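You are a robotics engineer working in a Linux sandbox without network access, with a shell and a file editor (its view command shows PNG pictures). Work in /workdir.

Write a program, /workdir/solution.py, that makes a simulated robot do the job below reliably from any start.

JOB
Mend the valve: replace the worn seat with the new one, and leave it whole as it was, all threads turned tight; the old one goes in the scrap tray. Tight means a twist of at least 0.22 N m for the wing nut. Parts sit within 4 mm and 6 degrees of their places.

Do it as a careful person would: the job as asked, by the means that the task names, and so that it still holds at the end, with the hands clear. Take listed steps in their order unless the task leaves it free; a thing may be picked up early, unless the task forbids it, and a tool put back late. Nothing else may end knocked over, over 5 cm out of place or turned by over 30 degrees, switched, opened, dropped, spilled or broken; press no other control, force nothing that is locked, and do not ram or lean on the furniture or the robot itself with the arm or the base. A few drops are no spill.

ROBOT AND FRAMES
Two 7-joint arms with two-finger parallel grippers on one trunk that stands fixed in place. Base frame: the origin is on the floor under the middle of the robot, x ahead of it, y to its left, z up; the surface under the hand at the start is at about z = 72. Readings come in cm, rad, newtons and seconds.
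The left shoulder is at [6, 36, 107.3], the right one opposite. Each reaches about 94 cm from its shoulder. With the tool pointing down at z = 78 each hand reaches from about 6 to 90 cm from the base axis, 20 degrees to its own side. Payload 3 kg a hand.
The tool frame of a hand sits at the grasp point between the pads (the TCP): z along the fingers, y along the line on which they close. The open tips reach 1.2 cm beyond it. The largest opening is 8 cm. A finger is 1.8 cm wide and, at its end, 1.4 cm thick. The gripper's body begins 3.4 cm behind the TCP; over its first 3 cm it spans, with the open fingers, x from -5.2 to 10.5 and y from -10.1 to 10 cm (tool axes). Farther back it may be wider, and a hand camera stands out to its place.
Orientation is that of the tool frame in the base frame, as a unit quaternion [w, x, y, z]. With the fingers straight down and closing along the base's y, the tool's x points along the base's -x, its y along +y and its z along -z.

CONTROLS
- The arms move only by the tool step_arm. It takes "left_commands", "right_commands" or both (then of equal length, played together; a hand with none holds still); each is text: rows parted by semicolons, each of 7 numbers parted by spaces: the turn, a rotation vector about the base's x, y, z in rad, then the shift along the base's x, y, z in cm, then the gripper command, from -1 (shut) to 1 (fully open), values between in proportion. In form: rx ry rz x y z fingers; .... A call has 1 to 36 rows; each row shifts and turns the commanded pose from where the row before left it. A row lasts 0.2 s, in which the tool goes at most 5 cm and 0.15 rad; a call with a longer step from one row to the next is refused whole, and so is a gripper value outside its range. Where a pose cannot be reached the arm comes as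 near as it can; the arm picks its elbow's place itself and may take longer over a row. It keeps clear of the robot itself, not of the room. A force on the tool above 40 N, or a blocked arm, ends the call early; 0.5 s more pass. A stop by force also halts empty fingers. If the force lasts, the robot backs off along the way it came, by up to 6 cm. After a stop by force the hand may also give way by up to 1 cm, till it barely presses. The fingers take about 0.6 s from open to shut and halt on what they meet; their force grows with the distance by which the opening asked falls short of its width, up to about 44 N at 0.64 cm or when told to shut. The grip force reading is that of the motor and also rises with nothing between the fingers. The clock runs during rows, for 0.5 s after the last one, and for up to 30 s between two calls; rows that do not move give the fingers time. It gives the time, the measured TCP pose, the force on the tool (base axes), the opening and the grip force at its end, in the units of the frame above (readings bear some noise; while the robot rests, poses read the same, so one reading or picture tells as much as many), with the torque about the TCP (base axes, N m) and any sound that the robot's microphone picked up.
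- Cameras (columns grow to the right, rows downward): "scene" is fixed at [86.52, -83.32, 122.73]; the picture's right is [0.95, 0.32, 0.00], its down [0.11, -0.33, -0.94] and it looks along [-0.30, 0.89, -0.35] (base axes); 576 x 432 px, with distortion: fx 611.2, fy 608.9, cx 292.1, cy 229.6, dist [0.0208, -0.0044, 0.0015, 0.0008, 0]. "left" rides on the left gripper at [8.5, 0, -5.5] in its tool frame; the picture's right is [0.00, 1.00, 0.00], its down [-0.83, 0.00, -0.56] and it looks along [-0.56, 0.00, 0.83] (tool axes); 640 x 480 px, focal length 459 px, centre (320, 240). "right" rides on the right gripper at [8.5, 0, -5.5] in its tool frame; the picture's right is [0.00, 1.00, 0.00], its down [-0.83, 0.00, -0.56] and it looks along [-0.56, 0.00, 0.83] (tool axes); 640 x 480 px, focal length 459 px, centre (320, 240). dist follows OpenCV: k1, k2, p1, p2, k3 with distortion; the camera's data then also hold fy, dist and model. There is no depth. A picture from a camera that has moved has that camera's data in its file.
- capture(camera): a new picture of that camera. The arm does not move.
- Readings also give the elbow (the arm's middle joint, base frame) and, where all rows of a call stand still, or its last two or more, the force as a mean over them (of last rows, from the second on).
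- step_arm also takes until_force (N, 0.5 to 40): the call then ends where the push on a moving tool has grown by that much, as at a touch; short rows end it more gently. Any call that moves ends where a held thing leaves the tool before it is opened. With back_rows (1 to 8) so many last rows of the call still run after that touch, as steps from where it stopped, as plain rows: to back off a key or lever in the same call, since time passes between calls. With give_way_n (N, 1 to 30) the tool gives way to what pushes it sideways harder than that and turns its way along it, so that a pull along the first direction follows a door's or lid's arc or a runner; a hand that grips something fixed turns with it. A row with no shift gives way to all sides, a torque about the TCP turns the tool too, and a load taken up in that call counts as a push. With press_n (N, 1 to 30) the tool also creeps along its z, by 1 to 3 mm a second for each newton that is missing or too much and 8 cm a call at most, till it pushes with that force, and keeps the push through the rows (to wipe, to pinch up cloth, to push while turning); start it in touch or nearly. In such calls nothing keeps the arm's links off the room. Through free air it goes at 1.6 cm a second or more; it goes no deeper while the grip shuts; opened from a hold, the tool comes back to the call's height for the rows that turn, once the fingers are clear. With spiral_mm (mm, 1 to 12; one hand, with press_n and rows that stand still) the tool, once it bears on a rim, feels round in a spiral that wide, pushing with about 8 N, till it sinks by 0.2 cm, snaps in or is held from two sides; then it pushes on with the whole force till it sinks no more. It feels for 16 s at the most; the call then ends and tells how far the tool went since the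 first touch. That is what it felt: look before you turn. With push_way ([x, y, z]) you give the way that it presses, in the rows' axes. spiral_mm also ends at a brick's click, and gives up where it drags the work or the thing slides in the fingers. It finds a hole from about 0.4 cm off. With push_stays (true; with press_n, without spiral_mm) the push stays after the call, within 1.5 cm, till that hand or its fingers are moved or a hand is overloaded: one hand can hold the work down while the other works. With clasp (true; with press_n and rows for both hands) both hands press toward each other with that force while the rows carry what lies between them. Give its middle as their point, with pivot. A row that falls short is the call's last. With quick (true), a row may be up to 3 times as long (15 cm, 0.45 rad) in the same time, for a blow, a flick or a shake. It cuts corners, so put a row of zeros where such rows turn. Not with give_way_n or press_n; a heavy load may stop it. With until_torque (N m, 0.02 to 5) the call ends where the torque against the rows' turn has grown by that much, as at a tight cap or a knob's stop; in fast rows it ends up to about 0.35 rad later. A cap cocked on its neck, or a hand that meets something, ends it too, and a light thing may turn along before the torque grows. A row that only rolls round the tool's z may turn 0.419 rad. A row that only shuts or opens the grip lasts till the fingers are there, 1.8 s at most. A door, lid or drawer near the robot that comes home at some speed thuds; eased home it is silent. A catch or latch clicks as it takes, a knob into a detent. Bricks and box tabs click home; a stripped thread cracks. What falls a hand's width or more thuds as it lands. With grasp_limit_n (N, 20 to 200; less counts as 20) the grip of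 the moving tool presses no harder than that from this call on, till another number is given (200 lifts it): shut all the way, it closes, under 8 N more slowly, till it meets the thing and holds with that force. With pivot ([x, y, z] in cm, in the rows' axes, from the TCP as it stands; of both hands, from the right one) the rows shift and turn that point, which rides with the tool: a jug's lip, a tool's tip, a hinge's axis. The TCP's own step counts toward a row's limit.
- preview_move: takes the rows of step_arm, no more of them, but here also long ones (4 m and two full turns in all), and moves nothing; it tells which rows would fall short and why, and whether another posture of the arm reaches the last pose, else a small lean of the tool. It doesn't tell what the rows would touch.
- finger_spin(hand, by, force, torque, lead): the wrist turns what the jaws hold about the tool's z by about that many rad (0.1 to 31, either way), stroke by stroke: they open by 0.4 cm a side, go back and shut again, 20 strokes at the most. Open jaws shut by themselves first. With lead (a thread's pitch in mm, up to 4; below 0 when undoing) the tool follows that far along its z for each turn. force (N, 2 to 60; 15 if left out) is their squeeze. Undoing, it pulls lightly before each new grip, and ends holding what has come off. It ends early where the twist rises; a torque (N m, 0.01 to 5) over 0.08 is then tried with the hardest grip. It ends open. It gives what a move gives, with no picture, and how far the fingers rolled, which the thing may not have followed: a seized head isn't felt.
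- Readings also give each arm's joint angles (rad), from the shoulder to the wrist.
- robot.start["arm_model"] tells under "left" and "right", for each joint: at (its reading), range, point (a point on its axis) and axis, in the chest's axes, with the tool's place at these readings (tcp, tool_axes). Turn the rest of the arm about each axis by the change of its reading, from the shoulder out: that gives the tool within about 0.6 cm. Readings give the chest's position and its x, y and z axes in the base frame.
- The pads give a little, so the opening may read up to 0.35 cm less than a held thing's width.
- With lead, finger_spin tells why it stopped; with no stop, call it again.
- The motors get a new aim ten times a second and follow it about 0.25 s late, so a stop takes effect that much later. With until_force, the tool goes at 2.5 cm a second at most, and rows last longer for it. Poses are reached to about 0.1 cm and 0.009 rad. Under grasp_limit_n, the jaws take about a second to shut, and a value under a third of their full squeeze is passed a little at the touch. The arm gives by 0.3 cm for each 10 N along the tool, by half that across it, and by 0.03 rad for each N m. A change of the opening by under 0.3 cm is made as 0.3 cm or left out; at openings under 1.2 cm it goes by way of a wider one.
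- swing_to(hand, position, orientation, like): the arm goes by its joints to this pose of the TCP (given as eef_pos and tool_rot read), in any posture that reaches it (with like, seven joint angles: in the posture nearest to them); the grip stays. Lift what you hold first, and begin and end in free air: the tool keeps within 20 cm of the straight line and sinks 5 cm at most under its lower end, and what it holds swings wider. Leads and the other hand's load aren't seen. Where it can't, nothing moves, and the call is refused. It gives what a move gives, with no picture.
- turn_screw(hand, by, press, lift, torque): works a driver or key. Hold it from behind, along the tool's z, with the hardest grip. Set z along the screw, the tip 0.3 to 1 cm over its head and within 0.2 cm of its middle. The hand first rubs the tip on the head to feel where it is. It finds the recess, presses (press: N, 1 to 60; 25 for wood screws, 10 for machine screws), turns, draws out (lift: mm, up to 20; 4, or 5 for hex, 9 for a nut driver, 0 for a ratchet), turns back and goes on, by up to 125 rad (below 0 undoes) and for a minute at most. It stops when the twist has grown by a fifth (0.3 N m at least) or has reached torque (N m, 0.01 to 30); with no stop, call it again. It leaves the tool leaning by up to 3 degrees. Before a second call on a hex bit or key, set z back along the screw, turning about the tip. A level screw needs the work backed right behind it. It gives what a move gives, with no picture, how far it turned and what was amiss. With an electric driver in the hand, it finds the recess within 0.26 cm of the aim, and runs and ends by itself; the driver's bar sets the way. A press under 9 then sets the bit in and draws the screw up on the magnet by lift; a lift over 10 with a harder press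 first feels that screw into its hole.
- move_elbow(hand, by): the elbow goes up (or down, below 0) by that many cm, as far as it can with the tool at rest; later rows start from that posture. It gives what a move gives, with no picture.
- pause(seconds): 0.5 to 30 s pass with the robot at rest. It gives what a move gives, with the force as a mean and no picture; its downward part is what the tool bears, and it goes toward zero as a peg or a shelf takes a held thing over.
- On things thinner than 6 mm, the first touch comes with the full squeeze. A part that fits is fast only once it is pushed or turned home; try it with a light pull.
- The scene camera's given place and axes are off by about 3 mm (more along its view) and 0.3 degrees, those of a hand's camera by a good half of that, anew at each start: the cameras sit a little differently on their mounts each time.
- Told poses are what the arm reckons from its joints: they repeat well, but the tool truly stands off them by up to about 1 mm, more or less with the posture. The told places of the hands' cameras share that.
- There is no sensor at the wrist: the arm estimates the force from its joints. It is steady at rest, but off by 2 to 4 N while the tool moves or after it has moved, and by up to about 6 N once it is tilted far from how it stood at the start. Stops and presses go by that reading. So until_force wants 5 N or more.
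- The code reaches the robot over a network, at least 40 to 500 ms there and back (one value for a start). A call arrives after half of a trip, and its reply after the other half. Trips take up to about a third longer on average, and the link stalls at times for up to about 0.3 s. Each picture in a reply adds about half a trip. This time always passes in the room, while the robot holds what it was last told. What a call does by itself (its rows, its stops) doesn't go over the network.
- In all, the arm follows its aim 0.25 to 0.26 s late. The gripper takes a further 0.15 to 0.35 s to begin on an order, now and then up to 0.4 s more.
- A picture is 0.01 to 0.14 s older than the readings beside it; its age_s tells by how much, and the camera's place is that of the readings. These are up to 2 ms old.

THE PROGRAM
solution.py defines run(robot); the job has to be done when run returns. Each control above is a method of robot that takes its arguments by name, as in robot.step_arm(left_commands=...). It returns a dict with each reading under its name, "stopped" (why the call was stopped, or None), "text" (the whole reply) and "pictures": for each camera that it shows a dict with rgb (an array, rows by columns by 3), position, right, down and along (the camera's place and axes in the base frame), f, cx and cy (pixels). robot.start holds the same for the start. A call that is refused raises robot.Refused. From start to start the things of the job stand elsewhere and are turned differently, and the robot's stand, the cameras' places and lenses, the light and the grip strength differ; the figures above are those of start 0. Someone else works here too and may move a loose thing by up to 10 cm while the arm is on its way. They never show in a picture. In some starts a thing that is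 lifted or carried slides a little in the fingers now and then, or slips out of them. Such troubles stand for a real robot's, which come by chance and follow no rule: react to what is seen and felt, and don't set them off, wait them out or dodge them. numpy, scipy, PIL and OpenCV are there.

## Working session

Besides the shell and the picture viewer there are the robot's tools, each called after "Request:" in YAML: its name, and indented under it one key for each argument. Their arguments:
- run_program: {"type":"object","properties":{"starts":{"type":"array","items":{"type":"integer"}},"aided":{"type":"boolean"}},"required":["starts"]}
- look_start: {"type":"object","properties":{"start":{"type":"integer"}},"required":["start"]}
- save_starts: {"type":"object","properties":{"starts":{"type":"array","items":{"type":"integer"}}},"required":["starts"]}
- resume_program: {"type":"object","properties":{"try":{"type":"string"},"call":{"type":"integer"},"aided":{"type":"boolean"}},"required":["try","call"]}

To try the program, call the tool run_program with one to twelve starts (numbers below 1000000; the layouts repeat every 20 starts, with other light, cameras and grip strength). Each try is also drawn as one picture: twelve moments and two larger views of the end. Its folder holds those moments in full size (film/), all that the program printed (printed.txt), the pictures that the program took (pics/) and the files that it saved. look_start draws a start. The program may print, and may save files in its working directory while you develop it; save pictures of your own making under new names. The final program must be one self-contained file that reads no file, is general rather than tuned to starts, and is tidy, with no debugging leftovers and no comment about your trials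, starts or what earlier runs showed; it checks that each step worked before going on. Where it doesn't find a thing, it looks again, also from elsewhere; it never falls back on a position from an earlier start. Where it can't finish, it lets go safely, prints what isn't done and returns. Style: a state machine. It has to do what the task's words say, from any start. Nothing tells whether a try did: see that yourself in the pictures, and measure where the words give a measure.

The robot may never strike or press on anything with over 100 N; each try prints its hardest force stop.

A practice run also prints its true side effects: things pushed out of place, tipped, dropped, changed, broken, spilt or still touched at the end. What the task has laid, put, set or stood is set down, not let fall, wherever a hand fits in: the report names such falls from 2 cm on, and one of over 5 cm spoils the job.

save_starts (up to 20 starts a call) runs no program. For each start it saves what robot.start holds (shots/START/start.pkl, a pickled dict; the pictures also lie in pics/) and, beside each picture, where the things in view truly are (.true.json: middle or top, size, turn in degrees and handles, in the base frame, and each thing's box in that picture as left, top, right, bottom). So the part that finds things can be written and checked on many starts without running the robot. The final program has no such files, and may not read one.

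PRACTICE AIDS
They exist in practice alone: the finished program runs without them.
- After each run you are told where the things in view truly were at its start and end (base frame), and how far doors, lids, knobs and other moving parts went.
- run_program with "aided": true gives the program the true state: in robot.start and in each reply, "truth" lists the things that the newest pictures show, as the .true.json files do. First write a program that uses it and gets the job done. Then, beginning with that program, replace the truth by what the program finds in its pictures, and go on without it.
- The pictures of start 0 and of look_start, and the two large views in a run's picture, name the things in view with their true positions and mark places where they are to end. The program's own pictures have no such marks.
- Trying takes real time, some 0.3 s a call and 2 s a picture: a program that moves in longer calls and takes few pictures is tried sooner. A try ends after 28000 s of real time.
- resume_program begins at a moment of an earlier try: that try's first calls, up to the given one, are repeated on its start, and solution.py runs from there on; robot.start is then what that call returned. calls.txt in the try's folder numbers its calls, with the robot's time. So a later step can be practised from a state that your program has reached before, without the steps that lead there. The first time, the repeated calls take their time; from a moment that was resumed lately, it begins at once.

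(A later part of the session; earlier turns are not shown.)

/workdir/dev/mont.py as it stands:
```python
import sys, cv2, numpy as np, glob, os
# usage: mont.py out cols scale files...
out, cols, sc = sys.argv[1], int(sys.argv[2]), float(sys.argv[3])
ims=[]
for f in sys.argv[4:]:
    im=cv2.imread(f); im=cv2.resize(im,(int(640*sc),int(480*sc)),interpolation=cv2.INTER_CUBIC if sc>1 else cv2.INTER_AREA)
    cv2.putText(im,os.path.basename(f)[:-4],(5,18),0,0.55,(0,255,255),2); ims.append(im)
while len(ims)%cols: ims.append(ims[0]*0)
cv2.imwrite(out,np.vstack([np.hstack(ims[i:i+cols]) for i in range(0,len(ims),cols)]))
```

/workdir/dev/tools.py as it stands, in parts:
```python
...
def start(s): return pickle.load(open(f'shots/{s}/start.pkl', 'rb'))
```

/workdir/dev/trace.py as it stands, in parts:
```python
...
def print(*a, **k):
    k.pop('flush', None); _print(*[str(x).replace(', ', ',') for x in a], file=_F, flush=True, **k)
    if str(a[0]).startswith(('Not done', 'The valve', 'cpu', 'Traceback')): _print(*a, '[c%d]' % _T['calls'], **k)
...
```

```bash
cd /workdir && sed -n 420,800p src/60_job.py; cat dev/trace.py; cat tmp/flip.py; cat dev/ed.py
```

```text
        """Touch the cover beside the nut with the fingertips, which tells the height better than pictures do."""
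        hand, bench = self.hand, self.bench
        expected = bench.level + 11.1 + TIP
        touched = hand.feel(self.tool.shifted(UP * (expected - 0.8 - self.tool.p[2])), gently=1.6)
        if not touched or abs(hand.pose.p[2] - expected) > 0.8:
            raise Trouble("the cover was not felt where it shows")
        self.calibrate(bench.level + hand.pose.p[2] - expected, 0.02)
        self.felt_height = True
        self.tool = Pose(self.part.pose((0, 0, self.part.grip)), self.tool.R)
        hand.move(self.tool)

    def lift(self):
        """Draw the part straight up, clear of what it stood on or in. The pads have squared and centred it."""
        hand, part = self.hand, self.part
        hold = hand.pose.inverse() * part.pose
        square_axis = SIDEWAYS * np.sign(hold.R[1, 2]) if part.jaw is UP else unit(hold.R[:, 2] * (1, 0, 1))
        hold = hold.turned(np.cross(hold.R[:, 2], square_axis), hold((0, 0, part.grip)))
        hold.p[1] -= hold((0, 0, part.grip))[1]
        hand.part, hand.hold, part.place, self.detours = part, hold, "hand", 0
        if hand.rise(2.5, 30.0):
            hand.part = None
            part.miss()
            raise Trouble(f"the {part.name} is stuck")
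        return self.turn_over if part.flipped else self.carry

    def turn_over(self):
        """Pass the part to the other hand, fingertips to fingertips, which brings it the right way up."""
        bench, part, giver = self.bench, self.part, self.hand
        taker = self.hands[giver is self.hands[0]]
        middle = vec(giver.shoulder[0] + 42, 0, bench.level + 32)
        try:
            for hand, gap in ((giver, 0), (taker, 9)):
                R = turn(LENGTHWAYS * hand.mirror * PI / 2) @ attitude(PI / 4 - 0.5 * hand.mirror)
                bench.travel(hand, Pose(middle - gap * R[:, 2], R), None if hand.part else 8.0)
            self.check_hold(giver.look())
            tool = Pose(part.pose(UP * (part.shape.height - part.grip)), taker.aim.R)
            taker.move(tool.shifted(-3.5 * tool.R[:, 2]))
            if not taker.feel(tool, 12.0):
                taker.grip(0.0)
            if abs(taker.width - part.width) > 0.3:
                raise Trouble(f"the other hand did not get the {part.name}")
            part.other_way_up()
            giver.part, self.hand = None, taker
            taker.part, taker.hold = part, taker.pose.inverse() * part.pose
        finally:
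            idle = giver if self.hand is taker else taker
            idle.grip(8.0)
            idle.move(idle.aim.shifted(-9 * idle.aim.R[:, 2]))
            self.park(idle)
        return self.carry

    def plan_placing(self):
        bench, hand, part = self.bench, self.hand, self.part
        if self.goal != "bench":
            options = bench.placings(hand, part, hand.hold, *self.destination(part))
            if self.goal == "valve" and isinstance(part, Nut):
                options.sort(key=lambda option: abs(hand.roll(option[1] * hand.hold.inverse()) - 2.2))
            if options:
                return options[0][1]
            self.goal = "bench"
        both = part is bench.worn or hand is not self.hands[0]
        options = []
        for spot in bench.spots(part):
            tool = Pose(spot.p + UP * part.grip, attitude(0.0))
            if min(other.spare_reach(tool) for other in (self.hands if both else [hand])) < 3:
                continue
            stance = bench.stance(part, hand.hold, spot)
            options += bench.placings(hand, part, hand.hold, stance, PI if part is bench.cover else 0.0)[:1]
            if options and options[-1][0] < 1.5 or len(options) > 5:
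                break
        if not options:
            raise Trouble(f"there is no room for the {part.name}")
        return feasible(options)[0][1]

    def carry(self):
        """Bring the part over its goal, and look at both."""
        bench, hand, part = self.bench, self.hand, self.part
        self.target = self.plan_placing()
        hover = HOVER + 2.0 * (self.goal == "tray")
        bench.travel(hand, (self.target * hand.hold.inverse()).shifted(UP * hover))
        shot = hand.look()
        self.check_hold(shot)
        if self.goal == "bench" and self.detours < 2:
            clutter = bench.clutter(shot, part, self.target)
            if clutter.sum() > 7:
                self.detours += 1
                bench.shunned |= ndimage.binary_dilation(clutter, iterations=5)
                return self.carry
        if self.goal == "tray" and self.check_tray(shot) > 0.6:
            return self.carry
        self.tool = self.target * hand.hold.inverse()
        if bench.strain(hand, self.tool, part.opening, bench.cloud(part)) == math.inf:
            raise Trouble(f"the {part.name} has shifted in the fingers")
        hand.move(self.tool.shifted(UP * hover))
        return self.fit if self.goal == "valve" else self.set_down

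    def set_down(self):
        """Lower the part till it bears on the bench or the tray's floor. It may have slid in the fingers meanwhile."""
        bench, hand, part = self.bench, self.hand, self.part
        if not hand.feel(self.tool.shifted(-UP * 1.0), gently=1.8):
            raise Trouble(f"the {part.name} found nothing to stand on")
        if hand.pose.p[2] > self.tool.p[2] + 0.45:
            self.check_hold(hand.look())
            if part.pose.p[2] > self.target.p[2] + 0.45:
                bench.bare &= ~bench.under(part, self.target)
                raise Trouble(f"the {part.name} met something on its way down")
        return self.release

    def fit(self):
        """Lower the part onto the valve and see by the depth that it is home. After a miss, aim a little aside."""
        hand, part = self.hand, self.part
        tool = self.tool.shifted(0.16 * level(2.4 * part.misses) * (part.misses > 1))
        if not hand.feel(tool.shifted(UP * 3.2), 8.0):
            hand.trust_reading()
            hand.settle(tool.shifted(UP * 3.2))
            hand.feel(tool.shifted(-UP * 0.6), gently=1.4)
        for force in () if isinstance(part, Nut) else (12.0, 28.0):
            if force < 20 or 0.15 < hand.pose.p[2] - tool.p[2] < 0.5 and part is self.bench.new:
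                self.press(force)
        short = hand.pose.p[2] - tool.p[2]
        if abs(short) > (0.4 if isinstance(part, Nut) else 0.28):
            self.count_miss()
            raise Trouble(f"the {part.name} does not go home")
        return self.start_thread if isinstance(part, Nut) else self.release

    def count_miss(self):
        """After every third miss the part is put down, to be taken anew, and the one beneath is looked at again."""
        self.part.misses += 1
        if self.part.misses % 3 == 0:
            self.goal, self.recheck = "bench", True

    def press(self, force):
        """Push down with about this force for a moment, and ease off again."""
        hand = self.hand
        rest = hand.aim
        hand.play([rest.shifted(-UP * 0.03 * force * share) for share in (0.3, 0.6, 1, 1, 1)])
        hand.play([rest.shifted(UP * min(hand.pose.p[2] - rest.p[2], 0))])

    def let_go(self):
        hand, part = self.hand, self.part
        hand.part = None
        hand.grip(max(hand.opening, part.opening))
        if hand.aim.p[2] < self.bench.level + 18:
            hand.rise(2.0)
            hand.move(hand.aim.shifted(UP * (HOVER - 2.0)))

    def release(self):
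        """Let go, and see that the part stands as it should."""
        bench, part = self.bench, self.part
        part.place, part.dropped = self.goal, False
        self.let_go()
        if self.target.tilt > part.shape.steady:
            part.miss()
            return self.choose
        part.pose = Pose.upright((*part.pose.p[:2], part.shape.lowest(self.target)), part.pose.yaw)
        shot = self.hand.look()
        fit = self.sight(part, shot, ON_VALVE if self.goal == "valve" else ON_BENCH)
        part.pose = fit.pose
        if self.goal == "tray":
            self.check_tray(shot)
        if fit.score < SEEN or part.flipped or self.goal != "bench" and bench.place_of(part) != self.goal:
            part.miss()
            raise Trouble(f"the {part.name} does not show where it was put")
        return self.choose

    # ---- threads

    def nut_pose(self, yaw):
        return Pose.upright(self.bench.home(self.part).p + UP * self.part.travel, yaw)

    def nut_grasp(self, way):
        """The grasp along the wings that leaves the wrist most room to turn this way."""
        hand, nut = self.hands[0], self.part
        tools = [Pose(nut.pose.p + UP * nut.grip, attitude(nut.pose.yaw + spin)) for spin in (0, PI)]
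        return min((tool for tool in tools if abs(hand.roll(tool)) < hand.roll_play - 0.3),
                   key=lambda tool: way * hand.roll(tool))

    def stroke(self, angle, swing=0.39, **until):
        """Turn the gripped nut and follow its thread. Returns whether the twist stopped it.

        How the stud pulls the tool aside over half a turn tells where it truly stands.
        """
        hand, nut = self.hand, self.part
        start, rows, off = hand.aim, math.ceil(abs(angle) / swing), hand.pose.p - hand.aim.p
        path = [start.turned(UP * part, nut.pose.p).shifted(UP * PITCH * part / (2 * PI))
                for part in angle * np.arange(1, rows + 1) / rows]
        stopped = hand.play(path, **until)
        turned = wrap(heading_of(hand.aim) - heading_of(start) - angle / 2) + angle / 2
        if abs(turned) > 2.5:
            pull = (off + hand.pose.p - hand.aim.p) * (0.25, 0.25, 0)
            nut.home = nut.home.shifted(pull @ self.bench.valve.pose.R)
        nut.travel = max(nut.travel + PITCH * turned / (2 * PI), 0.0)
        nut.pose = self.nut_pose(nut.pose.yaw + turned)
        return bool(stopped)

    def room_to_turn(self, way):
        """How far the wrist may turn this way before it takes a new grip, half a turn back."""
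        hand = self.hand
        return PI / 2 + 0.4 - way * hand.roll(hand.aim)

    def regrip(self, way):
        """Open, go half a turn back over the wings, and take the nut again."""
        hand, nut = self.hand, self.part
        high = Pose(nut.pose.p + UP * (nut.grip + 2.8), attitude(heading_of(hand.aim)))
        back = [high.turned(UP * -way * PI * k / 8, high.p) for k in range(1, 9)]
        down = [back[-1].shifted(-UP * drop) for drop in (1.6, 2.6, 2.8, 2.8)]
        path = [hand.aim, high] + back + down
        if hand.play(path + path[-1:], [nut.opening] * len(path) + [0.0]) or abs(hand.width - nut.width) > 0.3:
            raise Trouble(f"the fingers did not get the {nut.name} again")
        hand.trust_reading()

    def holds_fast(self):
        """Try the gripped nut with a light pull. If it gives, the hand stays up with it."""
        hand = self.hand
        start, z = hand.aim, hand.pose.p[2]
        hand.play([start.shifted(UP * 0.45)] * 2)
        fast = hand.pose.p[2] - z < 0.2
        if fast:
            hand.play([start])
        return fast

    def unscrew(self):
        """Half turn by half turn, till the nut comes away. If it jams, it is first turned back a little."""
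        hand, nut = self.hand, self.part
        limit = {} if nut.stage == "tight" else {"until_torque": 0.45}
        nut.twist, nut.stage = 0.0, "running"
        for _ in range(24):
            z = hand.pose.p[2]
            if nut.travel > 0.6 * THREAD and not self.holds_fast():
                nut.pose = nut.pose.shifted(UP * (hand.pose.p[2] - z))
                return self.lift
            if self.room_to_turn(1) < 0.1:
                self.regrip(1)
            if self.stroke(self.room_to_turn(1), 0.14 if limit else 0.39, **limit):
                self.turn_down(PI, 0.14, until_torque=0.45)
        raise Trouble(f"the {nut.name} does not come off")

    def start_thread(self):
        """Press the nut lightly on its stud and turn it till the thread has taken."""
        hand, nut = self.hand, self.part
        hand.play([hand.aim.shifted(-UP * 0.15)])
        while self.room_to_turn(-1) > 1.0:
            nut.travel = THREAD
            stopped = self.stroke(-1.0, 0.14, until_torque=0.45)
            if not stopped and self.holds_fast():
                hand.part, nut.place, nut.stage = None, "valve", "running"
                nut.pose = self.nut_pose(nut.pose.yaw)
                return self.run_down
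            if stopped:
                self.stroke(1.0, 0.14, until_torque=0.45)
                break
            hand.feel(hand.aim.shifted(-UP * 1.0), gently=1.0)
            hand.play([hand.aim.shifted(-UP * 0.15)])
        self.count_miss()
        raise Trouble(f"the thread of the {nut.name} does not take")

    def turn_down(self, most, swing, **until):
        """One stroke toward tight, with a new grip first if the wrist has run out."""
        if self.room_to_turn(-1) < 0.1:
            self.regrip(-1)
        return self.stroke(-min(most, self.room_to_turn(-1)), swing, **until)

    def run_down(self):
        """Run the nut down to a hair over the cover: one nut that pressed alone would tip it."""
        nut = self.part
        while nut.stage == "running" and nut.travel > 0.05:
            if self.turn_down((nut.travel - 0.04) * 2 * PI / PITCH, 0.39, until_torque=0.45):
                break
        nut.stage = "down"
        if all(other.place == "valve" and other.stage != "running" for other in self.bench.nuts):
            return self.tighten
        self.let_go()
        return self.choose

    def tighten(self):
        """Turn ever more slowly as the twist rises, till it is well over what counts as tight.

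        If that takes long, the cover may have settled, and the other nut is tried again.
        """
        bench, hand, nut = self.bench, self.hand, self.part
        stops, turned = int(nut.twist > 0), 0.0
        for _ in range(40):
            yaw = nut.pose.yaw
            if stops == 0:
                stops += self.turn_down(PI, 0.12, until_torque=0.35)
            elif stops == 1:
                stops += self.turn_down(1.4, 0.04, until_torque=TWIST)
            else:
                self.turn_down(0.04, 0.04)
            turned += abs(wrap(nut.pose.yaw - yaw))
            if hand.twist > TWIST:
                break
        else:
            raise Trouble(f"the {nut.name} does not get tight")
        if turned > 2.0:
            for other in bench.nuts:
                other.stage = "down"
        nut.twist, nut.stage = hand.twist, "tight"
        self.let_go()
        return self.choose

    # ---- the end, and what to do when a step fails

    def inspect(self):
        """See that the valve is whole and the worn seat still in the tray."""
        bench = self.bench
        shots = [self.view(bench.valve.pose((0, 0, 9)), 18.5, bench.valve.pose.yaw + PI / 2 + spin) for spin in (-0.7, 0.7)]
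        for part in bench.stack[1:2] + bench.stack[3:]:
            fit = refine(shots, part.shape, part.pose, vec(0.2, 0.2, 0.2, 0.04, 0.04, 0.3), bench.bodies(part), reaches=(8, 5, 3, 2))
            if np.linalg.norm(fit.pose.p - bench.home(part).p) > 0.4 or fit.pose.tilt > 0.1:
                return self.give_up(f"the {part.name} does not sit in its place")
        worn = bench.worn
        shot = self.view(worn.pose.p, 22, bearing(worn.pose.p - self.hand.shoulder), -0.25)
        self.check_tray(shot)
        if self.sight(worn, shot).score < SEEN or bench.place_of(worn) != "tray":
            worn.miss()
            raise Trouble("the worn seat does not show in the tray")
        return self.finish

    def finish(self):
        """Draw the hand clear and say how things stand."""
        bench = self.bench
        undone = [f"the {part.name} is not in its place" for part in [bench.new] + bench.stack if part.place != "valve"]
        undone += [f"the {nut.name} is not tight" for nut in bench.nuts if nut.place == "valve" and nut.stage != "tight"]
        undone += ["the worn seat is not in the scrap tray"] * (bench.worn.place != "tray")
        if self.failure:
            print(f"Not done: {'; '.join([self.failure] + undone)}.")
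        else:
            print("The valve has its new seat, both nuts are tight, and the worn seat is in the scrap tray.")
        if self.hand:
            with contextlib.suppress(Trouble, self.robot.Refused):
                self.park(self.hand)

    def take_stock(self, trouble):
        """After a failed step: get clear, and take the work up again from a fresh look."""
        print(f"Trouble: {trouble}.")
        self.troubles[str(trouble)] += 1
        if isinstance(trouble, Lost):
            self.part.miss()
            self.hand.part, self.part.dropped = None, True
        if self.failure:
            return self.put_down if self.hand and self.hand.part else self.finish
        if self.troubles[str(trouble)] >= getattr(trouble, "tries", Trouble.tries):
            return self.give_up(str(trouble))
        if isinstance(trouble, Missing):
            return self.choose
        if self.part is None:
            return self.find_valve
        return self.draw_back if isinstance(trouble, Lost) else self.back_off

    def draw_back(self):
        """The part has fallen and may stand round the fingers, so they rise before they open."""
        self.hand.rise(4.0)
        self.hand.grip(8.0)
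        return self.choose

    def back_off(self):
        hand = self.hand
        if hand.part:
            hand.rise(3.0, 20.0)
            return self.carry
        self.let_go()
        return self.choose

    def give_up(self, reason):
        """Set down what the hand holds, and end."""
        self.failure, self.goal = reason, "bench"
        return self.back_off if self.part else self.finish

    def put_down(self):
        """The last resort: lower the part where it is, and let go once something bears it."""
        hand, part = self.hand, self.part
        hand.part, part.place = None, "bench"
        hand.feel(hand.aim.shifted(UP * (self.bench.level - part.pose.p[2] - 0.5)))
        self.let_go()
        return self.finish


def run(robot):
    Job(robot).run()


# ===== development tracing (not part of the final program)
import time, traceback, pickle, os
_F = open('trace.txt', 'w')
_print = print
def print(*a, **k):
    k.pop('flush', None); _print(*[str(x).replace(', ', ',') for x in a], file=_F, flush=True, **k)
    if str(a[0]).startswith(('Not done', 'The valve', 'cpu', 'Traceback')): _print(*a, '[c%d]' % _T['calls'], **k)
_T = dict(n=0, clock=0.0, calls=0, log=[], truth=None, job=None)
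def _r(v, d=2): return np.round(np.asarray(v, float), d).tolist()
def _save(shot, bodies, tag, others=()):
    _T['n'] += 1
    px = np.vstack([shot.outline(s, p, others)[1] for s, p in bodies] + [np.zeros((0, 2))])
    im = np.ascontiguousarray(shot.image.astype(np.uint8)[:, :, ::-1])
    for p in px: cv2.circle(im, tuple((p * 16).astype(int)), 14, (0, 255, 0), -1, cv2.LINE_AA, 4)
    cv2.putText(im, tag, (4, 40), 0, 0.6, (0, 0, 0), 3); cv2.putText(im, tag, (4, 40), 0, 0.6, (0, 255, 255), 1)
    cv2.imwrite('ov%03d_c%d.jpg' % (_T['n'], _T['calls']), im)
class _Proxy:
    def __init__(s, robot): s._r = robot; s.start = robot.start; s.Refused = robot.Refused
    def __getattr__(s, name):
        f = getattr(s._r, name)
        def call(**kw):
            _T['calls'] += 1
            r = f(**kw)
            _T['clock'] = r.get('clock', _T['clock'])
            if r.get('truth'): _T['truth'] = r['truth']
            _T['log'].append((name, kw, {k: v for k, v in r.items() if k != 'pictures'}))
            extra = [l for l in r['text'].split('\n') if not l.startswith(('stops so far', 'left_', 'right_', 'chest', 'clock', 'right joints', 'left joints')) and 'changed by as much' not in l]
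            if extra and name != 'capture': print('      !', _T['calls'], extra)
            return r
        return call
_play = Hand.play
def _tplay(s, path, openings=None, **u):
    try:
        st = _play(s, path, openings, **u)
    finally:
        print('      c%d t%.0f %s n%d %s p%s err%s roll%.2f w%.2f F%s M%.2f' % (_T['calls'], _T['clock'], s.side[0], len(path), ''.join('%s%g' % (k[6], v) for k, v in u.items()), _r(s.pose.p), _r(s.pose.p - s.aim.p), s.roll(s.pose), s.width, [int(round(x)) for x in [l[2] for l in _T['log'] if s.side + '_ft_force' in l[2]][-1][s.side + '_ft_force']], s.twist), end='')
        ja = [l[2] for l in _T['log'] if s.side + '_joint angles' in l[2]][-1][s.side + '_joint angles']
        if s.pose.R[2, 2] > -0.9: print(' pitch%.2f joints%s j7roll%.2f' % (math.asin(-s.pose.R[2, 0]), _r(ja, 1), ja[6] - s.roll_middle), end='')
        print(' STOP' if _T['log'] and _T['log'][-1][2].get('stopped') else '')
    return st
Hand.play = _tplay
def _tp(p): return '%s yaw%.0f tilt%.1f' % (_r(p.p), math.degrees(p.yaw), math.degrees(p.tilt)) if p else None
def _truth(name):
    key = {'worn seat': 'worn', 'new seat': 'new seat', 'cover': 'cover', 'stem guide': 'guide', 'scrap tray': 'scrap tray'}.get(name, 'nut' if 'nut' in name else name)
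    return [(t['centre'], t['yaw'], t['tilt']) for t in _T['truth'] or [] if key in t['name'] and 'centre' in t] or ''
_sight = Job.sight
def _tsight(s, thing, shot, *a, **k):
    f = _sight(s, thing, shot, *a, **k)
    print('    sight c%d %s %.2f %s d%s' % (_T['calls'], thing.name, f.score, _tp(f.pose), _r(f.pose.p - thing.pose.p) if thing.pose else ''), _truth(thing.name))
    _save(shot, [(thing.shape, f.pose)], 'sight %s %.2f' % (thing.name, f.score), s.bench.bodies(thing)); return f
Job.sight = _tsight
_hold = Job.check_hold
def _thold(s, shot):
    h = s.hand.hold; r = _hold(s, shot); n = s.hand.hold; f = judge([shot], s.part.shape, s.part.pose, s.bench.bodies(s.part))
    print('    hold c%d %s %.2f %s d%s rot%s' % (_T['calls'], s.part.name, f.score, _r(n.p), _r(n.p - h.p), _r(np.degrees(rotvec(n.R @ h.R.T)), 1)), _truth(s.part.name))
    _save(shot, [(s.part.shape, s.part.pose)], 'hold %s %.2f' % (s.part.name, f.score)); return r
Job.check_hold = _thold
_search = search
def search(shots, shape, *a, **k):
    seen = []
    def it():
        for x in shots: seen.append(x); yield x
    f = _search(it(), shape, *a, **k)
    print('    search c%d %d shots %.2f %s' % (_T['calls'], len(seen), f.score, _tp(f.pose)))
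    if f.pose and seen: _save(seen[-1], [(shape, f.pose)], 'search %.2f' % f.score)
    return f
_cal = Job.calibrate
def _tcal(s, *a):
    r = _cal(s, *a); c = s.hands[0].calibration
    print('    calibrate %.2f %s cal %s %s' % (r, _tp(s.bench.valve.pose), _r(c.p), _r(rotvec(c.R), 4))); return r
Job.calibrate = _tcal
_cl = Bench.clutter
def _tcl(s, *a):
    r = _cl(s, *a); print('    clutter', r.sum()); return r
Bench.clutter = _tcl
_bare = Bench.map_bare
def _tbare(s, shots):
    _bare(s, shots); print('    leaflet', _tp(s.leaflet.pose))
    ims = [sample(x.image, x.project(s.cells))[:, :, ::-1] for x in shots] + [np.dstack([s.bare * 255] * 3)] * 2
    cv2.imwrite('bare.jpg', cv2.resize(np.hstack(ims[:5]).astype(np.uint8), None, fx=2, fy=2))
Bench.map_bare = _tbare
def _trun(s):
    state = s.find_valve
    while state:
        print('== c%d t%.0f %s %s %s' % (_T['calls'], _T['clock'], state.__name__, s.part.name if s.part else '', s.goal or ''), flush=True)
        if state.__name__ == 'choose':
            r = s.robot; s.robot = None
            for h in s.hands: h.robot = None
            keep = getattr(s, 'close_shots', None); s.close_shots = None
            try: _T.setdefault('states', {})[_T['calls']] = _dump(s)
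            finally:
                s.robot = r; s.close_shots = keep
                for h in s.hands: h.robot = r
        if state.__name__ in STOP_AT or STOP_IF and STOP_IF(s, state): return
        try: state = state()
        except (Trouble, s.robot.Refused) as trouble: state = s.take_stock(trouble)
def _dump(s):
    P = lambda p: (p.p.tolist(), p.R.tolist()) if p else None
    b = s.bench
    return dict(things={t.name: dict(pose=P(t.pose), last_seen=P(t.last_seen), **{k: getattr(t, k) for k in ('place', 'travel', 'twist', 'stage', 'dropped', 'last_seen') if k != 'last_seen' if hasattr(t, k)}) for t in [b.valve, b.tray, b.leaflet] + b.parts},
                hands=[(h.side, P(h.calibration), P(h.aim), h.opening) for h in s.hands], hand=s.hand.side, felt=s.felt_height, bare=np.packbits(b.bare).tolist(), cells=b.cells[[0, 0, -1], [0, -1, 0]].tolist())
_sides = Job.tell_sides
def tell_sides(s):
    p = s.part; r = _sides(s); o = s.bench.bodies(p)
    sc = [best_of(refine(_T['two'], shape, pose, ASKEW, o, reaches=FAR) for pose in turns_of(shape, p.pose, 0.4)).score for shape in p.shapes]
    print('Sides: %s up %.2f down %.2f' % (p.name, *sc), _truth(p.name))
    for x in _T['two']: _save(x, [], 'sides')
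    return r
Job.tell_sides = tell_sides
_size = Job.size_up
def size_up(s):
    r = _size(s); p = s.part
    print('Found: %s %s%s %s uvz%s cpu%.0f' % (p.name, p.place, ' FLIPPED' * p.flipped, _tp(p.pose), _r(s.bench.valve.pose.back(p.pose.p), 1), time.process_time() - _T['t0']), _r(p.shape.middle(p.pose), 1), _truth(p.name))
    return r
Job.size_up = size_up
STOP_AT, STOP_IF = (), None
def run(robot):
    t = time.process_time()
    job = _T['job'] = Job(_Proxy(robot))
    try:
        if RESUME: _resume(job)
        _trun(job)
    except Exception: traceback.print_exc(); print(traceback.format_exc())
    print('cpu %.0f s, clock %.0f, calls %d, troubles %d' % (time.process_time() - t, _T['clock'], _T['calls'], sum(job.troubles.values())))
    pickle.dump(dict(log=_T['log'], states=_T.get('states'), start={k: v for k, v in robot.start.items() if k != 'pictures'}), open('log.pkl', 'wb'))
RESUME, MISS = None, ()
def _resume(s):
    P = lambda p: Pose(p[0], np.array(p[1])) if p else None
    b = s.bench; d = RESUME
    for t in [b.valve, b.tray, b.leaflet] + b.parts:
        for k, v in d['things'][t.name].items(): setattr(t, k, P(v) if k in ('pose', 'last_seen') else v)
    by = {h.side: h for h in s.hands}; s.hands = [by[x[0]] for x in d['hands']]
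    for h, x in zip(s.hands, d['hands']): h.calibration, h.aim, h.opening = P(x[1]), P(x[2]), x[3]
    s.hand = by[d['hand']]; s.felt_height = True
    b.bare = np.unpackbits(np.array(d['bare'], np.uint8))[:CELLS * CELLS].reshape(CELLS, CELLS).astype(bool)
    s.find_valve = s.choose
    for name in MISS: [p for p in b.parts if p.name == name][0].miss()

# ---- made slips
DROPS = None   # dict(p=chance for each first carry, seed=..., parts=names or None, rows=(a, b))
_follow = Hand.follow
def _dfollow(s, path, opening=None):
    if DROPS and s.part and len(path) > 4:
        job = _T['job']; key = (s.part.name, job.goal, s.part in _T.setdefault('out', set()) and job.goal == 'bench')
        rng = _T.setdefault('rng', np.random.default_rng(DROPS['seed'] + int(abs(job.robot.start['right_eef_pos'][0]) * 100 + job.robot.start['pictures']['scene']['f'] * 100)))
        if key[:2] not in _T.setdefault('seen', set()):
            _T['seen'].add(key[:2])
            if rng.random() < DROPS['p'] and any(n in s.part.name for n in DROPS.get('parts') or ['']) and job.goal in DROPS.get('goals', [job.goal]):
                lo, hi = DROPS.get('rows', (0, 9)); k = int(rng.integers(lo, hi + 1))
                k = min(k, len(path) - 1) if k >= 0 else max(len(path) + k, 0)
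                print('Made slip: %s to %s at row %d of %d, foot %s' % (s.part.name, job.goal, k, len(path), _r(job.bench.valve.pose.back((path[k] * s.hold).p), 1)))
                p = (path + [path[-1]] * 3)[:k + 3]
                s.play(p, [0.0] * k + [s.part.width + 0.9] * 3)
                s.play([s.aim] * 3, [0.0] * 3)
    return _follow(s, path, opening)
Hand.follow = _dfollow
_seek = Job.seek
def seek(s):
    _T['t0'] = time.process_time(); r = _seek(s); p = s.part
    if p.pose:
        for x in _T['two']: _save(x, [(p.shape, p.pose)], 'seek %s %.2f' % (p.name, judge(_T['two'], p.shape, p.pose, s.bench.bodies(p)).score))
        print('    seek score %.2f' % judge(_T['two'], p.shape, p.pose, s.bench.bodies(p)).score)
    return r
Job.seek = seek
_two = Job.two_views
def _ttwo(s, *a):
    _T['two'] = _two(s, *a); return _T['two']
Job.two_views = _ttwo
def _fchoose(s):
    p = s.bench.new
    if not p.pose: s.part = p; return s.seek
    n = _T['flip'] = _T.get('flip', 0) + 1
    if n in (1, 3): p.shape = p.shapes[1]; p.place = 'askew'; s.part, s.goal = p, 'bench'; return s.locate
    if n in (2, 4): p.miss(); s.part = p; return s.seek
    return None
_fchoose.__name__ = 'pick'
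Job.choose = _fchoose
STOP_IF = lambda s, st: _T['calls'] > 150
def sub(p,a,b,n=1):
    p='/workdir/src/'+p if not p.startswith(('/','dev')) else p
    s=open(p).read(); assert s.count(a)>=1,(p,a); assert n==0 or s.count(a)==n,(p,a,s.count(a)); s=s.replace(a,b); open(p,'w').write(s)
def between(p,a,b,new):
    """replace from the start of a up to (not including) b"""
    p='/workdir/src/'+p
    s=open(p).read(); i=s.index(a); j=s.index(b,i+1) if b else len(s); open(p,'w').write(s[:i]+new+s[j:])
```

```bash
cd /workdir && ls runs | tail -30; ls shots/9 shots/9/pics; cat runs/024_start9/printed.txt | head -30; grep -n "turn_over" -A14 runs/024_start9/trace.txt | head -60
```

```text
019_start5
019_start6
019_start8
019_start9
020_start10
021_start11
021_start12
021_start13
021_start15
021_start18
021_start19
021_start2
021_start3
021_start6
021_start7
021_start8
021_start9
022_start2
023_start1
023_start10
023_start13
023_start2
023_start4
023_start9
024_start13
024_start15
024_start19
024_start2
024_start4
024_start9
shots/9:
pics
start.pkl

shots/9/pics:
000_left.json
000_left.png
000_left.true.json
000_right.json
000_right.png
000_right.true.json
000_scene.json
000_scene.png
000_scene.true.json
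cpu 15 s, clock 162, calls 92, troubles 4 [c92]
32:== c21 t42 turn_over new seat bench
33-      c22 t50 l n36  p[47.96,-0.05,103.87] err[-0.05,-0.05,-0.05] roll1.99 w4.09 F[1,-2,4] M-0.06 pitch-1.29 joints[-0.9,0.4,1.4,2.4,1.7,1.0,0.2] j7roll1.00
34-      ! 23 ['the right forearm leant on something,up to 32 N','stopped in row 5 (right hand): the arm was blocked (forearm on something outside); the commanded pose is now the measured one']
35-      c23 t52 r n12  p[41.83,-29.96,108.6] err[0.08,0.07,-0.05] roll-0.91 w7.99 F[1,2,-1] M-0.16 STOP
36-      ! 24 ['the right forearm leant on something,up to 13 N']
37-      c24 t52 r n2  p[41.83,-29.95,108.59] err[0.08,0.08,-0.06] roll-0.91 w7.99 F[1,2,-1] M-0.16
38-      ! 25 ['the right forearm leant on something,up to 38 N','hardest press of base,trunk or arm so far: 33 N','stopped in row 2 (right hand): the arm was blocked (forearm on something outside); the commanded pose is now the measured one']
39-      c25 t54 r n3  p[41.79,-30.18,109.3] err[0.06,0.07,0.03] roll-0.91 w7.99 F[0,4,1] M-0.17 STOP
40-Trouble: the right hand did not get through (stopped in row 2 (right hand): the arm was blocked (forearm on something outside); the commanded pose is now the measured one).
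41-== c25 t54 back_off new seat bench
42-      ! 26 ['the right forearm leant on something,up to 23 N','hardest press of base,trunk or arm so far: 33 N']
43-      c26 t56 l n7 f20 p[47.95,-0.04,106.85] err[-0.03,-0.02,-0.05] roll2.06 w4.09 F[0,-1,5] M-0.06 pitch-1.28 joints[-1.0,0.4,1.5,2.4,1.7,1.0,0.3] j7roll1.07
44-== c26 t56 carry new seat bench
45-      ! 27 ['the right forearm leant on something,up to 25 N','hardest press of base,trunk or arm so far: 33 N']
46-      c27 t60 l n17  p[60.38,24.38,80.6] err[0.01,-0.04,0.14] roll1.34 w4.09 F[-1,0,0] M0.14
--
117:== c59 t106 turn_over new seat bench
118-      ! 60 ['the right forearm leant on something,up to 21 N','hardest press of base,trunk or arm so far: 33 N']
119-      ! 61 ['the right forearm leant on something,up to 16 N','hardest press of base,trunk or arm so far: 33 N']
120-      c61 t116 l n45  p[48.0,-0.05,103.89] err[-0.01,-0.05,-0.03] roll2.00 w4.03 F[1,-4,3] M-0.13 pitch-1.29 joints[-0.4,0.1,0.8,2.4,1.9,1.3,0.3] j7roll1.06
121-      ! 62 ['the right forearm leant on something,up to 35 N','hardest press of base,trunk or arm so far: 33 N','stopped in row 2 (right hand): the arm was blocked (forearm on something outside); the commanded pose is now the measured one']
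122-      c62 t117 r n10  p[41.88,-29.97,109.24] err[0.09,0.08,0.02] roll-0.91 w7.99 F[0,2,1] M-0.17 STOP
123-      ! 63 ['the right forearm leant on something,up to 25 N','hardest press of base,trunk or arm so far: 33 N']
124-      c63 t118 r n2  p[41.88,-29.97,109.23] err[0.09,0.08,0.01] roll-0.91 w7.99 F[0,2,1] M-0.17
125-      ! 64 ['the right forearm leant on something,up to 43 N','hardest press of base,trunk or arm so far: 39 N','stopped in row 2 (right hand): the arm was blocked (forearm on something outside); the commanded pose is now the measured one']
126-      c64 t119 r n3  p[41.92,-30.27,110.28] err[0.18,0.15,0.06] roll-0.91 w7.99 F[0,2,0] M-0.21 STOP
127-Trouble: the right hand did not get through (stopped in row 2 (right hand): the arm was blocked (forearm on something outside); the commanded pose is now the measured one).
128-== c64 t119 back_off new seat bench
129-      ! 65 ['the right forearm leant on something,up to 26 N','hardest press of base,trunk or arm so far: 39 N']
130-      c65 t121 l n7 f20 p[47.92,-0.02,106.93] err[-0.08,0.01,0.02] roll2.07 w4.03 F[1,-2,5] M-0.16 pitch-1.29 joints[-0.4,0.0,0.8,2.4,1.9,1.3,0.4] j7roll1.14
131-== c65 t121 carry new seat bench
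```

```bash
cd /workdir && python3 - <<'E'
import json,glob
for s in range(20):
    f=glob.glob(f'shots/{s}/pics/*scene*.true.json')[0]
    d=json.load(open(f))
    if s==9: print(json.dumps(d)[:3000])
    L=d if isinstance(d,list) else d.get('things',d)
    names=[(t['name'],[round(x) for x in t.get('centre',t.get('top',[0,0,0]))]) for t in L]
    print(s,[n for n in names if not any(k in n[0] for k in('nut','poppet','barrel','guide','cover','worn'))])
E
python3 dev/mont.py tmp/m.png 5 0.6 $(for s in $(seq 0 19); do ls shots/$s/pics/*scene.png; done)
```

```text
0 [('new seat', [56, -6, 73]), ('scrap', [52, 7, 72]), ('scrap tray', [52, 7, 73])]
1 [('new seat', [61, 4, 73]), ('scrap tray', [46, 8, 73])]
2 [('new seat', [56, -16, 73]), ('scrap', [50, 4, 72]), ('scrap tray', [50, 4, 73])]
3 [('new seat', [62, 6, 73]), ('scrap', [53, 14, 72]), ('leaflet', [80, 18, 85]), ('scrap tray', [53, 14, 73])]
4 [('new seat', [64, -27, 73]), ('scrap', [56, -6, 72]), ('scrap tray', [56, -6, 73])]
5 [('new seat', [78, -14, 73]), ('leaflet', [82, 12, 85]), ('scrap tray', [53, 5, 73])]
6 [('new seat', [72, 6, 73]), ('scrap', [54, 0, 72]), ('scrap tray', [54, 0, 73])]
7 [('new seat', [85, -2, 73]), ('scrap', [59, 12, 72]), ('scrap tray', [59, 12, 73]), ('leaflet', [92, 15, 85])]
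8 [('new seat', [71, -21, 73]), ('scrap', [49, -2, 72]), ('leaflet', [82, 8, 85])]
{"time_s": 0.0, "things": [{"name": "new seat", "centre": [53.3, 49.3, 72.8], "size": [4.2, 4.2, 1.6], "yaw": 66.0, "tilt": 0, "foot_top_z": [72.0, 73.6], "box": [188, 317, 214, 338]}, {"name": "valve barrel", "centre": [62.9, 42.0, 79.0], "size": [5.6, 5.6, 5.0], "yaw": 0.0, "tilt": 0, "foot_top_z": [76.5, 81.5], "box": [250, 270, 283, 302]}, {"name": "stem guide", "centre": [62.9, 42.0, 82.0], "size": [5.6, 5.6, 2.1], "yaw": 0.0, "tilt": 0, "foot_top_z": [81.0, 83.1], "box": [271, 266, 282, 275]}, {"name": "outlet cover", "centre": [62.9, 42.0, 84.9], "size": [16.0, 5.6, 5.2], "yaw": 0.0, "tilt": 0, "foot_top_z": [82.3, 87.5], "box": [227, 232, 301, 286]}, {"name": "wing nut", "centre": [56.3, 42.0, 84.3], "size": [4.2, 1.8, 2.5], "yaw": 0.0, "tilt": 0, "foot_top_z": [83.1, 85.6], "box": [237, 257, 253, 277]}, {"name": "wing nut", "centre": [69.5, 42.0, 84.3], "size": [4.2, 1.8, 2.5], "yaw": 0.0, "tilt": 0, "foot_top_z": [83.1, 85.6], "box": [278, 231, 290, 248]}, {"name": "scrap", "top": [45.6, 29.6, 72.4], "size": [9.4, 11.4], "yaw": -34.0}, {"name": "leaflet", "centre": [59.5, 69.2, 85.3], "size": [42.0, 19.3, 26.5], "yaw": -3.0, "tilt": 0, "foot_top_z": [72.0, 98.5], "box": [23, 134, 240, 359]}, {"name": "scrap tray", "centre": [45.6, 29.6, 73.2], "size": [10.0, 12.0, 2.5], "yaw": -34.0, "tilt": 0, "foot_top_z": [72.0, 74.5], "box": [234, 348, 331, 425]}]}
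9 [('new seat', [53, 49, 73]), ('scrap', [46, 30, 72]), ('leaflet', [60, 69, 85]), ('scrap tray', [46, 30, 73])]
10 [('new seat', [70, -23, 73]), ('scrap', [57, 5, 72]), ('leaflet', [85, 15, 85]), ('scrap tray', [57, 5, 73])]
11 [('new seat', [65, -26, 73]), ('scrap', [63, 17, 72]), ('scrap tray', [63, 17, 73])]
12 [('new seat', [67, -12, 73]), ('scrap', [50, 1, 72]), ('scrap tray', [50, 1, 73]), ('leaflet', [90, 6, 85])]
13 [('new seat', [70, -18, 73]), ('scrap', [56, 6, 72]), ('scrap tray', [56, 6, 73]), ('leaflet', [86, 17, 85])]
14 [('new seat', [59, -10, 73]), ('scrap', [49, 11, 72]), ('scrap tray', [49, 11, 73])]
15 [('new seat', [75, -15, 73]), ('scrap', [51, 0, 72])]
16 [('new seat', [74, -6, 73]), ('scrap', [47, 4, 72]), ('leaflet', [77, 14, 85]), ('scrap tray', [47, 4, 73])]
17 [('new seat', [56, -9, 73]), ('scrap', [45, 4, 72]), ('leaflet', [75, 14, 85]), ('test cube', [81, -50, 74]), ('scrap tray', [45, 4, 73])]
18 [('new seat', [79, -18, 73]), ('scrap', [57, 11, 72]), ('leaflet', [85, 18, 85]), ('scrap tray', [57, 11, 73])]
19 [('new seat', [79, -22, 73]), ('leaflet', [84, 10, 85]), ('test cube', [84, -53, 74])]
```

View /workdir/tmp/m.png

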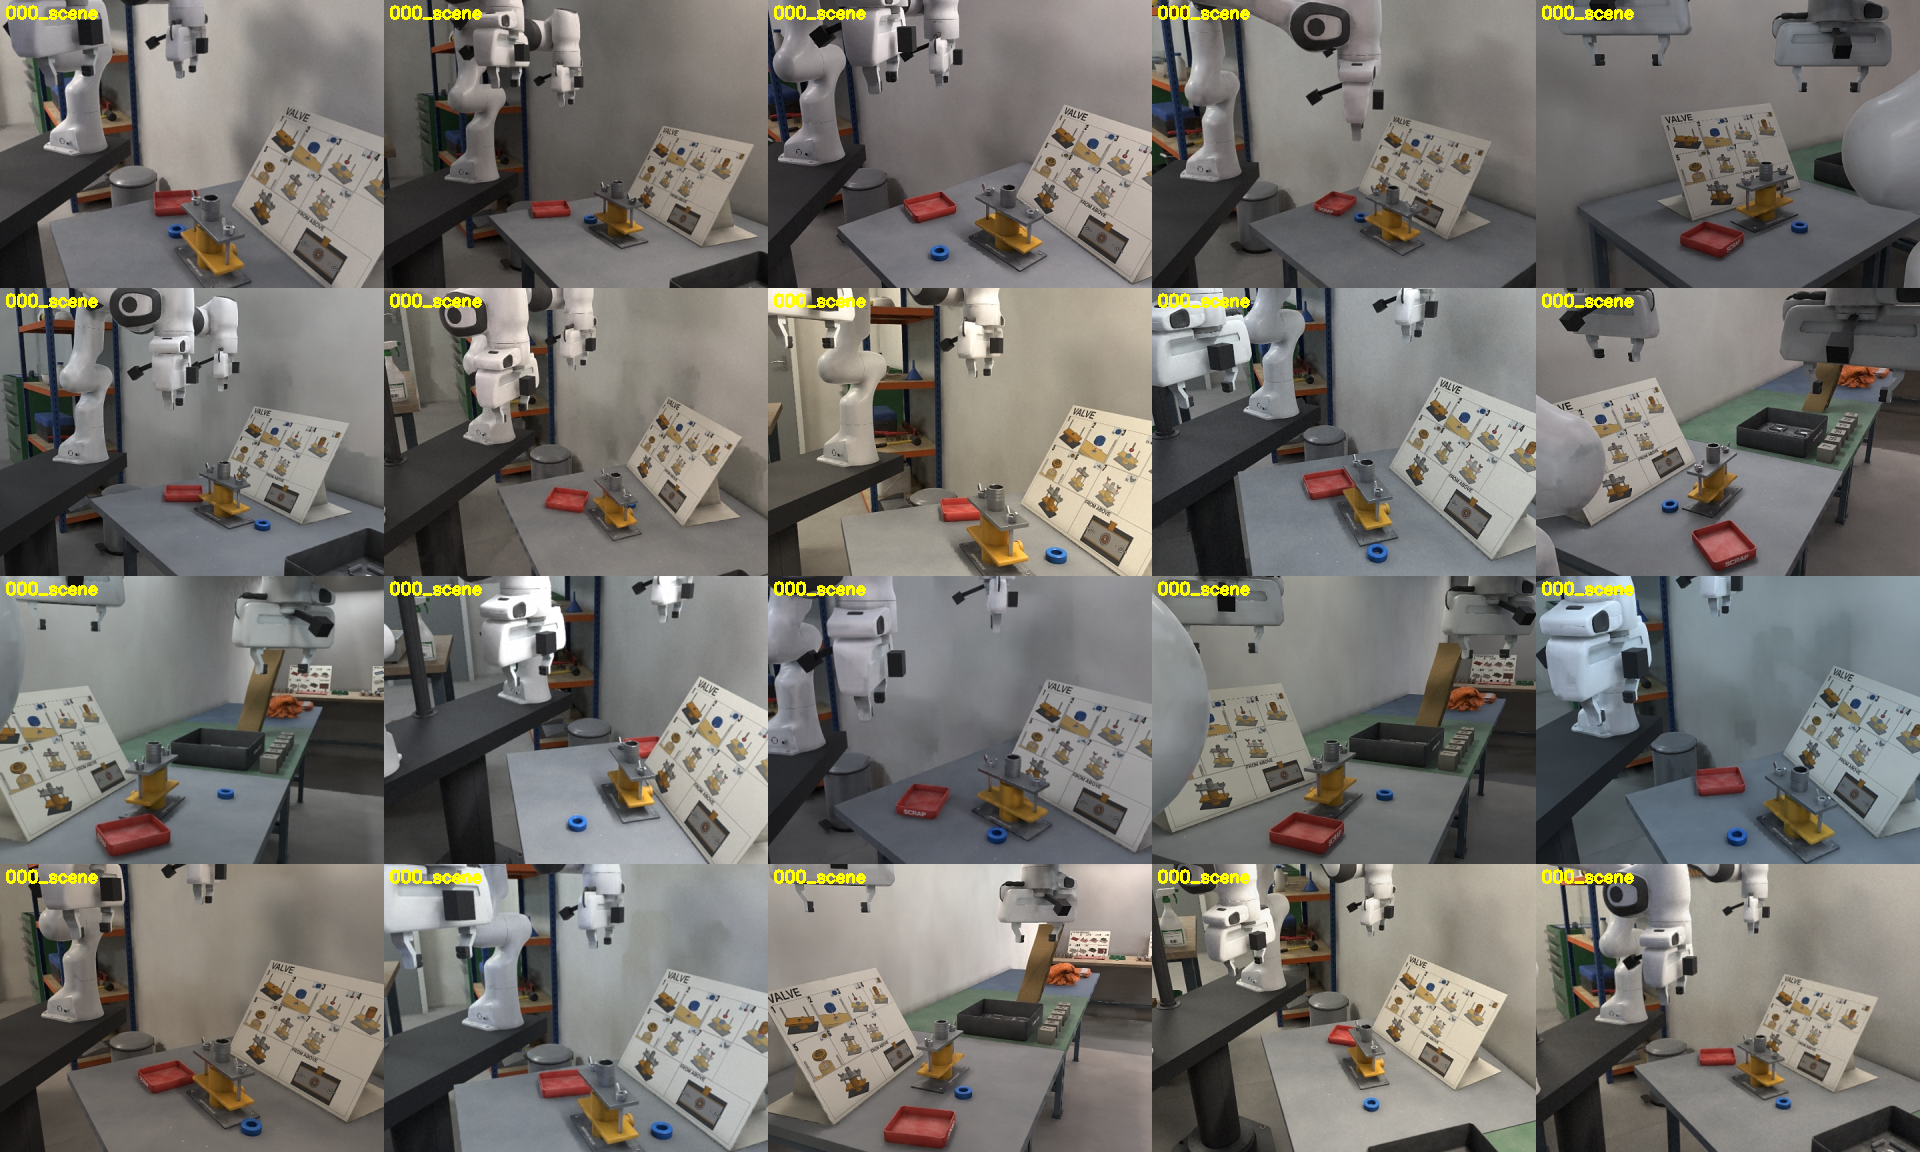

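```bash
cd /workdir && python3 - <<'E'
import json,glob,pickle,numpy as np
for s in range(20):
    d=pickle.load(open(f'shots/{s}/start.pkl','rb'))
    print(s,np.round(d['pictures']['scene']['position'],0), 'R',np.round(d['right_eef_pos']),np.round(d['right_elbow']),'L',np.round(d['left_eef_pos']),np.round(d['left_elbow']))
L=pickle.load(open('runs/024_start9/log.pkl','rb'))['log']
for i in (0,1,2,21,22,23,24):
    print(i+1,L[i][0],L[i][2].get('right_elbow'),L[i][2].get('right_eef_pos'),L[i][2].get('right_joint angles'))
E
ls runs/024_start9/film
```

```text
0 [ 87. -83. 123.] R [ 48. -28. 112.] [  1. -36. 140.] L [ 51.  16. 107.] [  9.  34. 140.]
1 [  90. -112.  117.] R [ 49. -27. 115.] [  2. -36. 140.] L [ 50.  14. 108.] [  8.  34. 140.]
2 [ 69. -91. 125.] R [ 50. -29. 114.] [  2. -36. 140.] L [ 53.  12. 106.] [ 12.  33. 139.]
3 [  68. -106.  131.] R [ 62. -23. 109.] [ 16. -34. 138.] L [ 59.  23. 115.] [ 13.  34. 139.]
4 [-31. -15. 116.] R [ 44. -28. 110.] [ -2. -36. 139.] L [ 33.   5. 115.] [  0.  39. 139.]
5 [  82. -115.  116.] R [ 58. -25. 106.] [ 13. -35. 139.] L [ 62.  21. 106.] [ 18.  33. 138.]
6 [  99. -102.  139.] R [ 53. -28. 111.] [  6. -35. 140.] L [ 51.  15. 113.] [  8.  35. 140.]
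7 [ 99. -77. 113.] R [ 48. -26. 114.] [  2. -36. 140.] L [ 61.  17. 108.] [ 16.  33. 138.]
8 [ 92. -78. 125.] R [ 44. -34. 107.] [ -2. -36. 139.] L [ 63.  17. 111.] [ 18.  32. 137.]
9 [-12.  -3. 123.] R [ 40.   7. 111.] [ 11. -30. 139.] L [ 44.  53. 112.] [  0.  33. 139.]
10 [-13.  24. 106.] R [ 47. -21. 105.] [  4. -35. 140.] L [ 63.  14. 113.] [ 19.  31. 137.]
11 [105. -89. 126.] R [ 58. -30. 106.] [ 12. -35. 139.] L [ 67.  18. 113.] [ 21.  32. 136.]
12 [ 61. -85. 122.] R [ 46. -24. 105.] [  2. -36. 140.] L [ 67.  18. 114.] [ 21.  32. 136.]
13 [-14.  24. 110.] R [ 53. -32. 108.] [  7. -35. 140.] L [ 58.  19. 109.] [ 13.  34. 139.]
14 [ 75. -74. 125.] R [ 44. -26. 106.] [ -1. -36. 139.] L [ 47.  21. 115.] [  2.  36. 140.]
15 [ 82. -82. 118.] R [ 47. -22. 112.] [  1. -36. 140.] L [ 57.  15. 116.] [ 12.  33. 139.]
16 [ 88. -75. 117.] R [ 48. -34. 110.] [  1. -36. 140.] L [ 52.  15. 107.] [  9.  34. 140.]
17 [-18.  21. 113.] R [ 60. -30. 108.] [ 13. -35. 139.] L [ 53.  16. 115.] [  9.  34. 140.]
18 [112. -99. 142.] R [ 49. -27. 110.] [  3. -36. 140.] L [ 60.  27. 107.] [ 14.  35. 139.]
19 [  88. -121.  127.] R [ 56. -40. 106.] [ 10. -36. 140.] L [ 63.  20. 115.] [ 17.  33. 138.]
1 step_arm [-6.8, -45.3, 135.8] [39.97, -35.96, 109.98] [0.436, -0.738, -0.377, 2.62, -0.262, 1.234, 0.239]
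2 step_arm [-6.8, -45.31, 135.92] [39.98, -35.91, 110.0] [0.436, -0.735, -0.374, 2.62, -0.264, 1.232, 0.243]
3 capture None None None
22 step_arm [-6.8, -45.2, 135.91] [40.0, -35.96, 109.98] [0.435, -0.735, -0.374, 2.62, -0.262, 1.232, 0.241]
23 step_arm [-4.6, -48.0, 135.79] [41.83, -29.96, 108.6] [0.588, -0.721, -0.518, 2.663, -0.014, 1.037, 0.131]
24 step_arm [-4.6, -48.0, 135.79] [41.83, -29.95, 108.59] [0.588, -0.721, -0.518, 2.663, -0.014, 1.037, 0.131]
25 step_arm [-4.91, -48.01, 135.7] [41.79, -30.18, 109.3] [0.581, -0.728, -0.511, 2.649, -0.016, 1.061, 0.133]
00_0s.png
01_15s.png
02_30s.png
03_40s.png
04_56s.png
05_67s.png
06_85s.png
07_96s.png
08_114s.png
09_132s.png
10_148s.png
11_162s.png
```

```bash
cd /workdir && python3 dev/mont.py tmp/m.png 3 1.0 runs/024_start9/film/0[0-5]*.png shots/9/pics/000_right.png shots/9/pics/000_left.png shots/9/pics/000_scene.png
```

```text
(no output)
```

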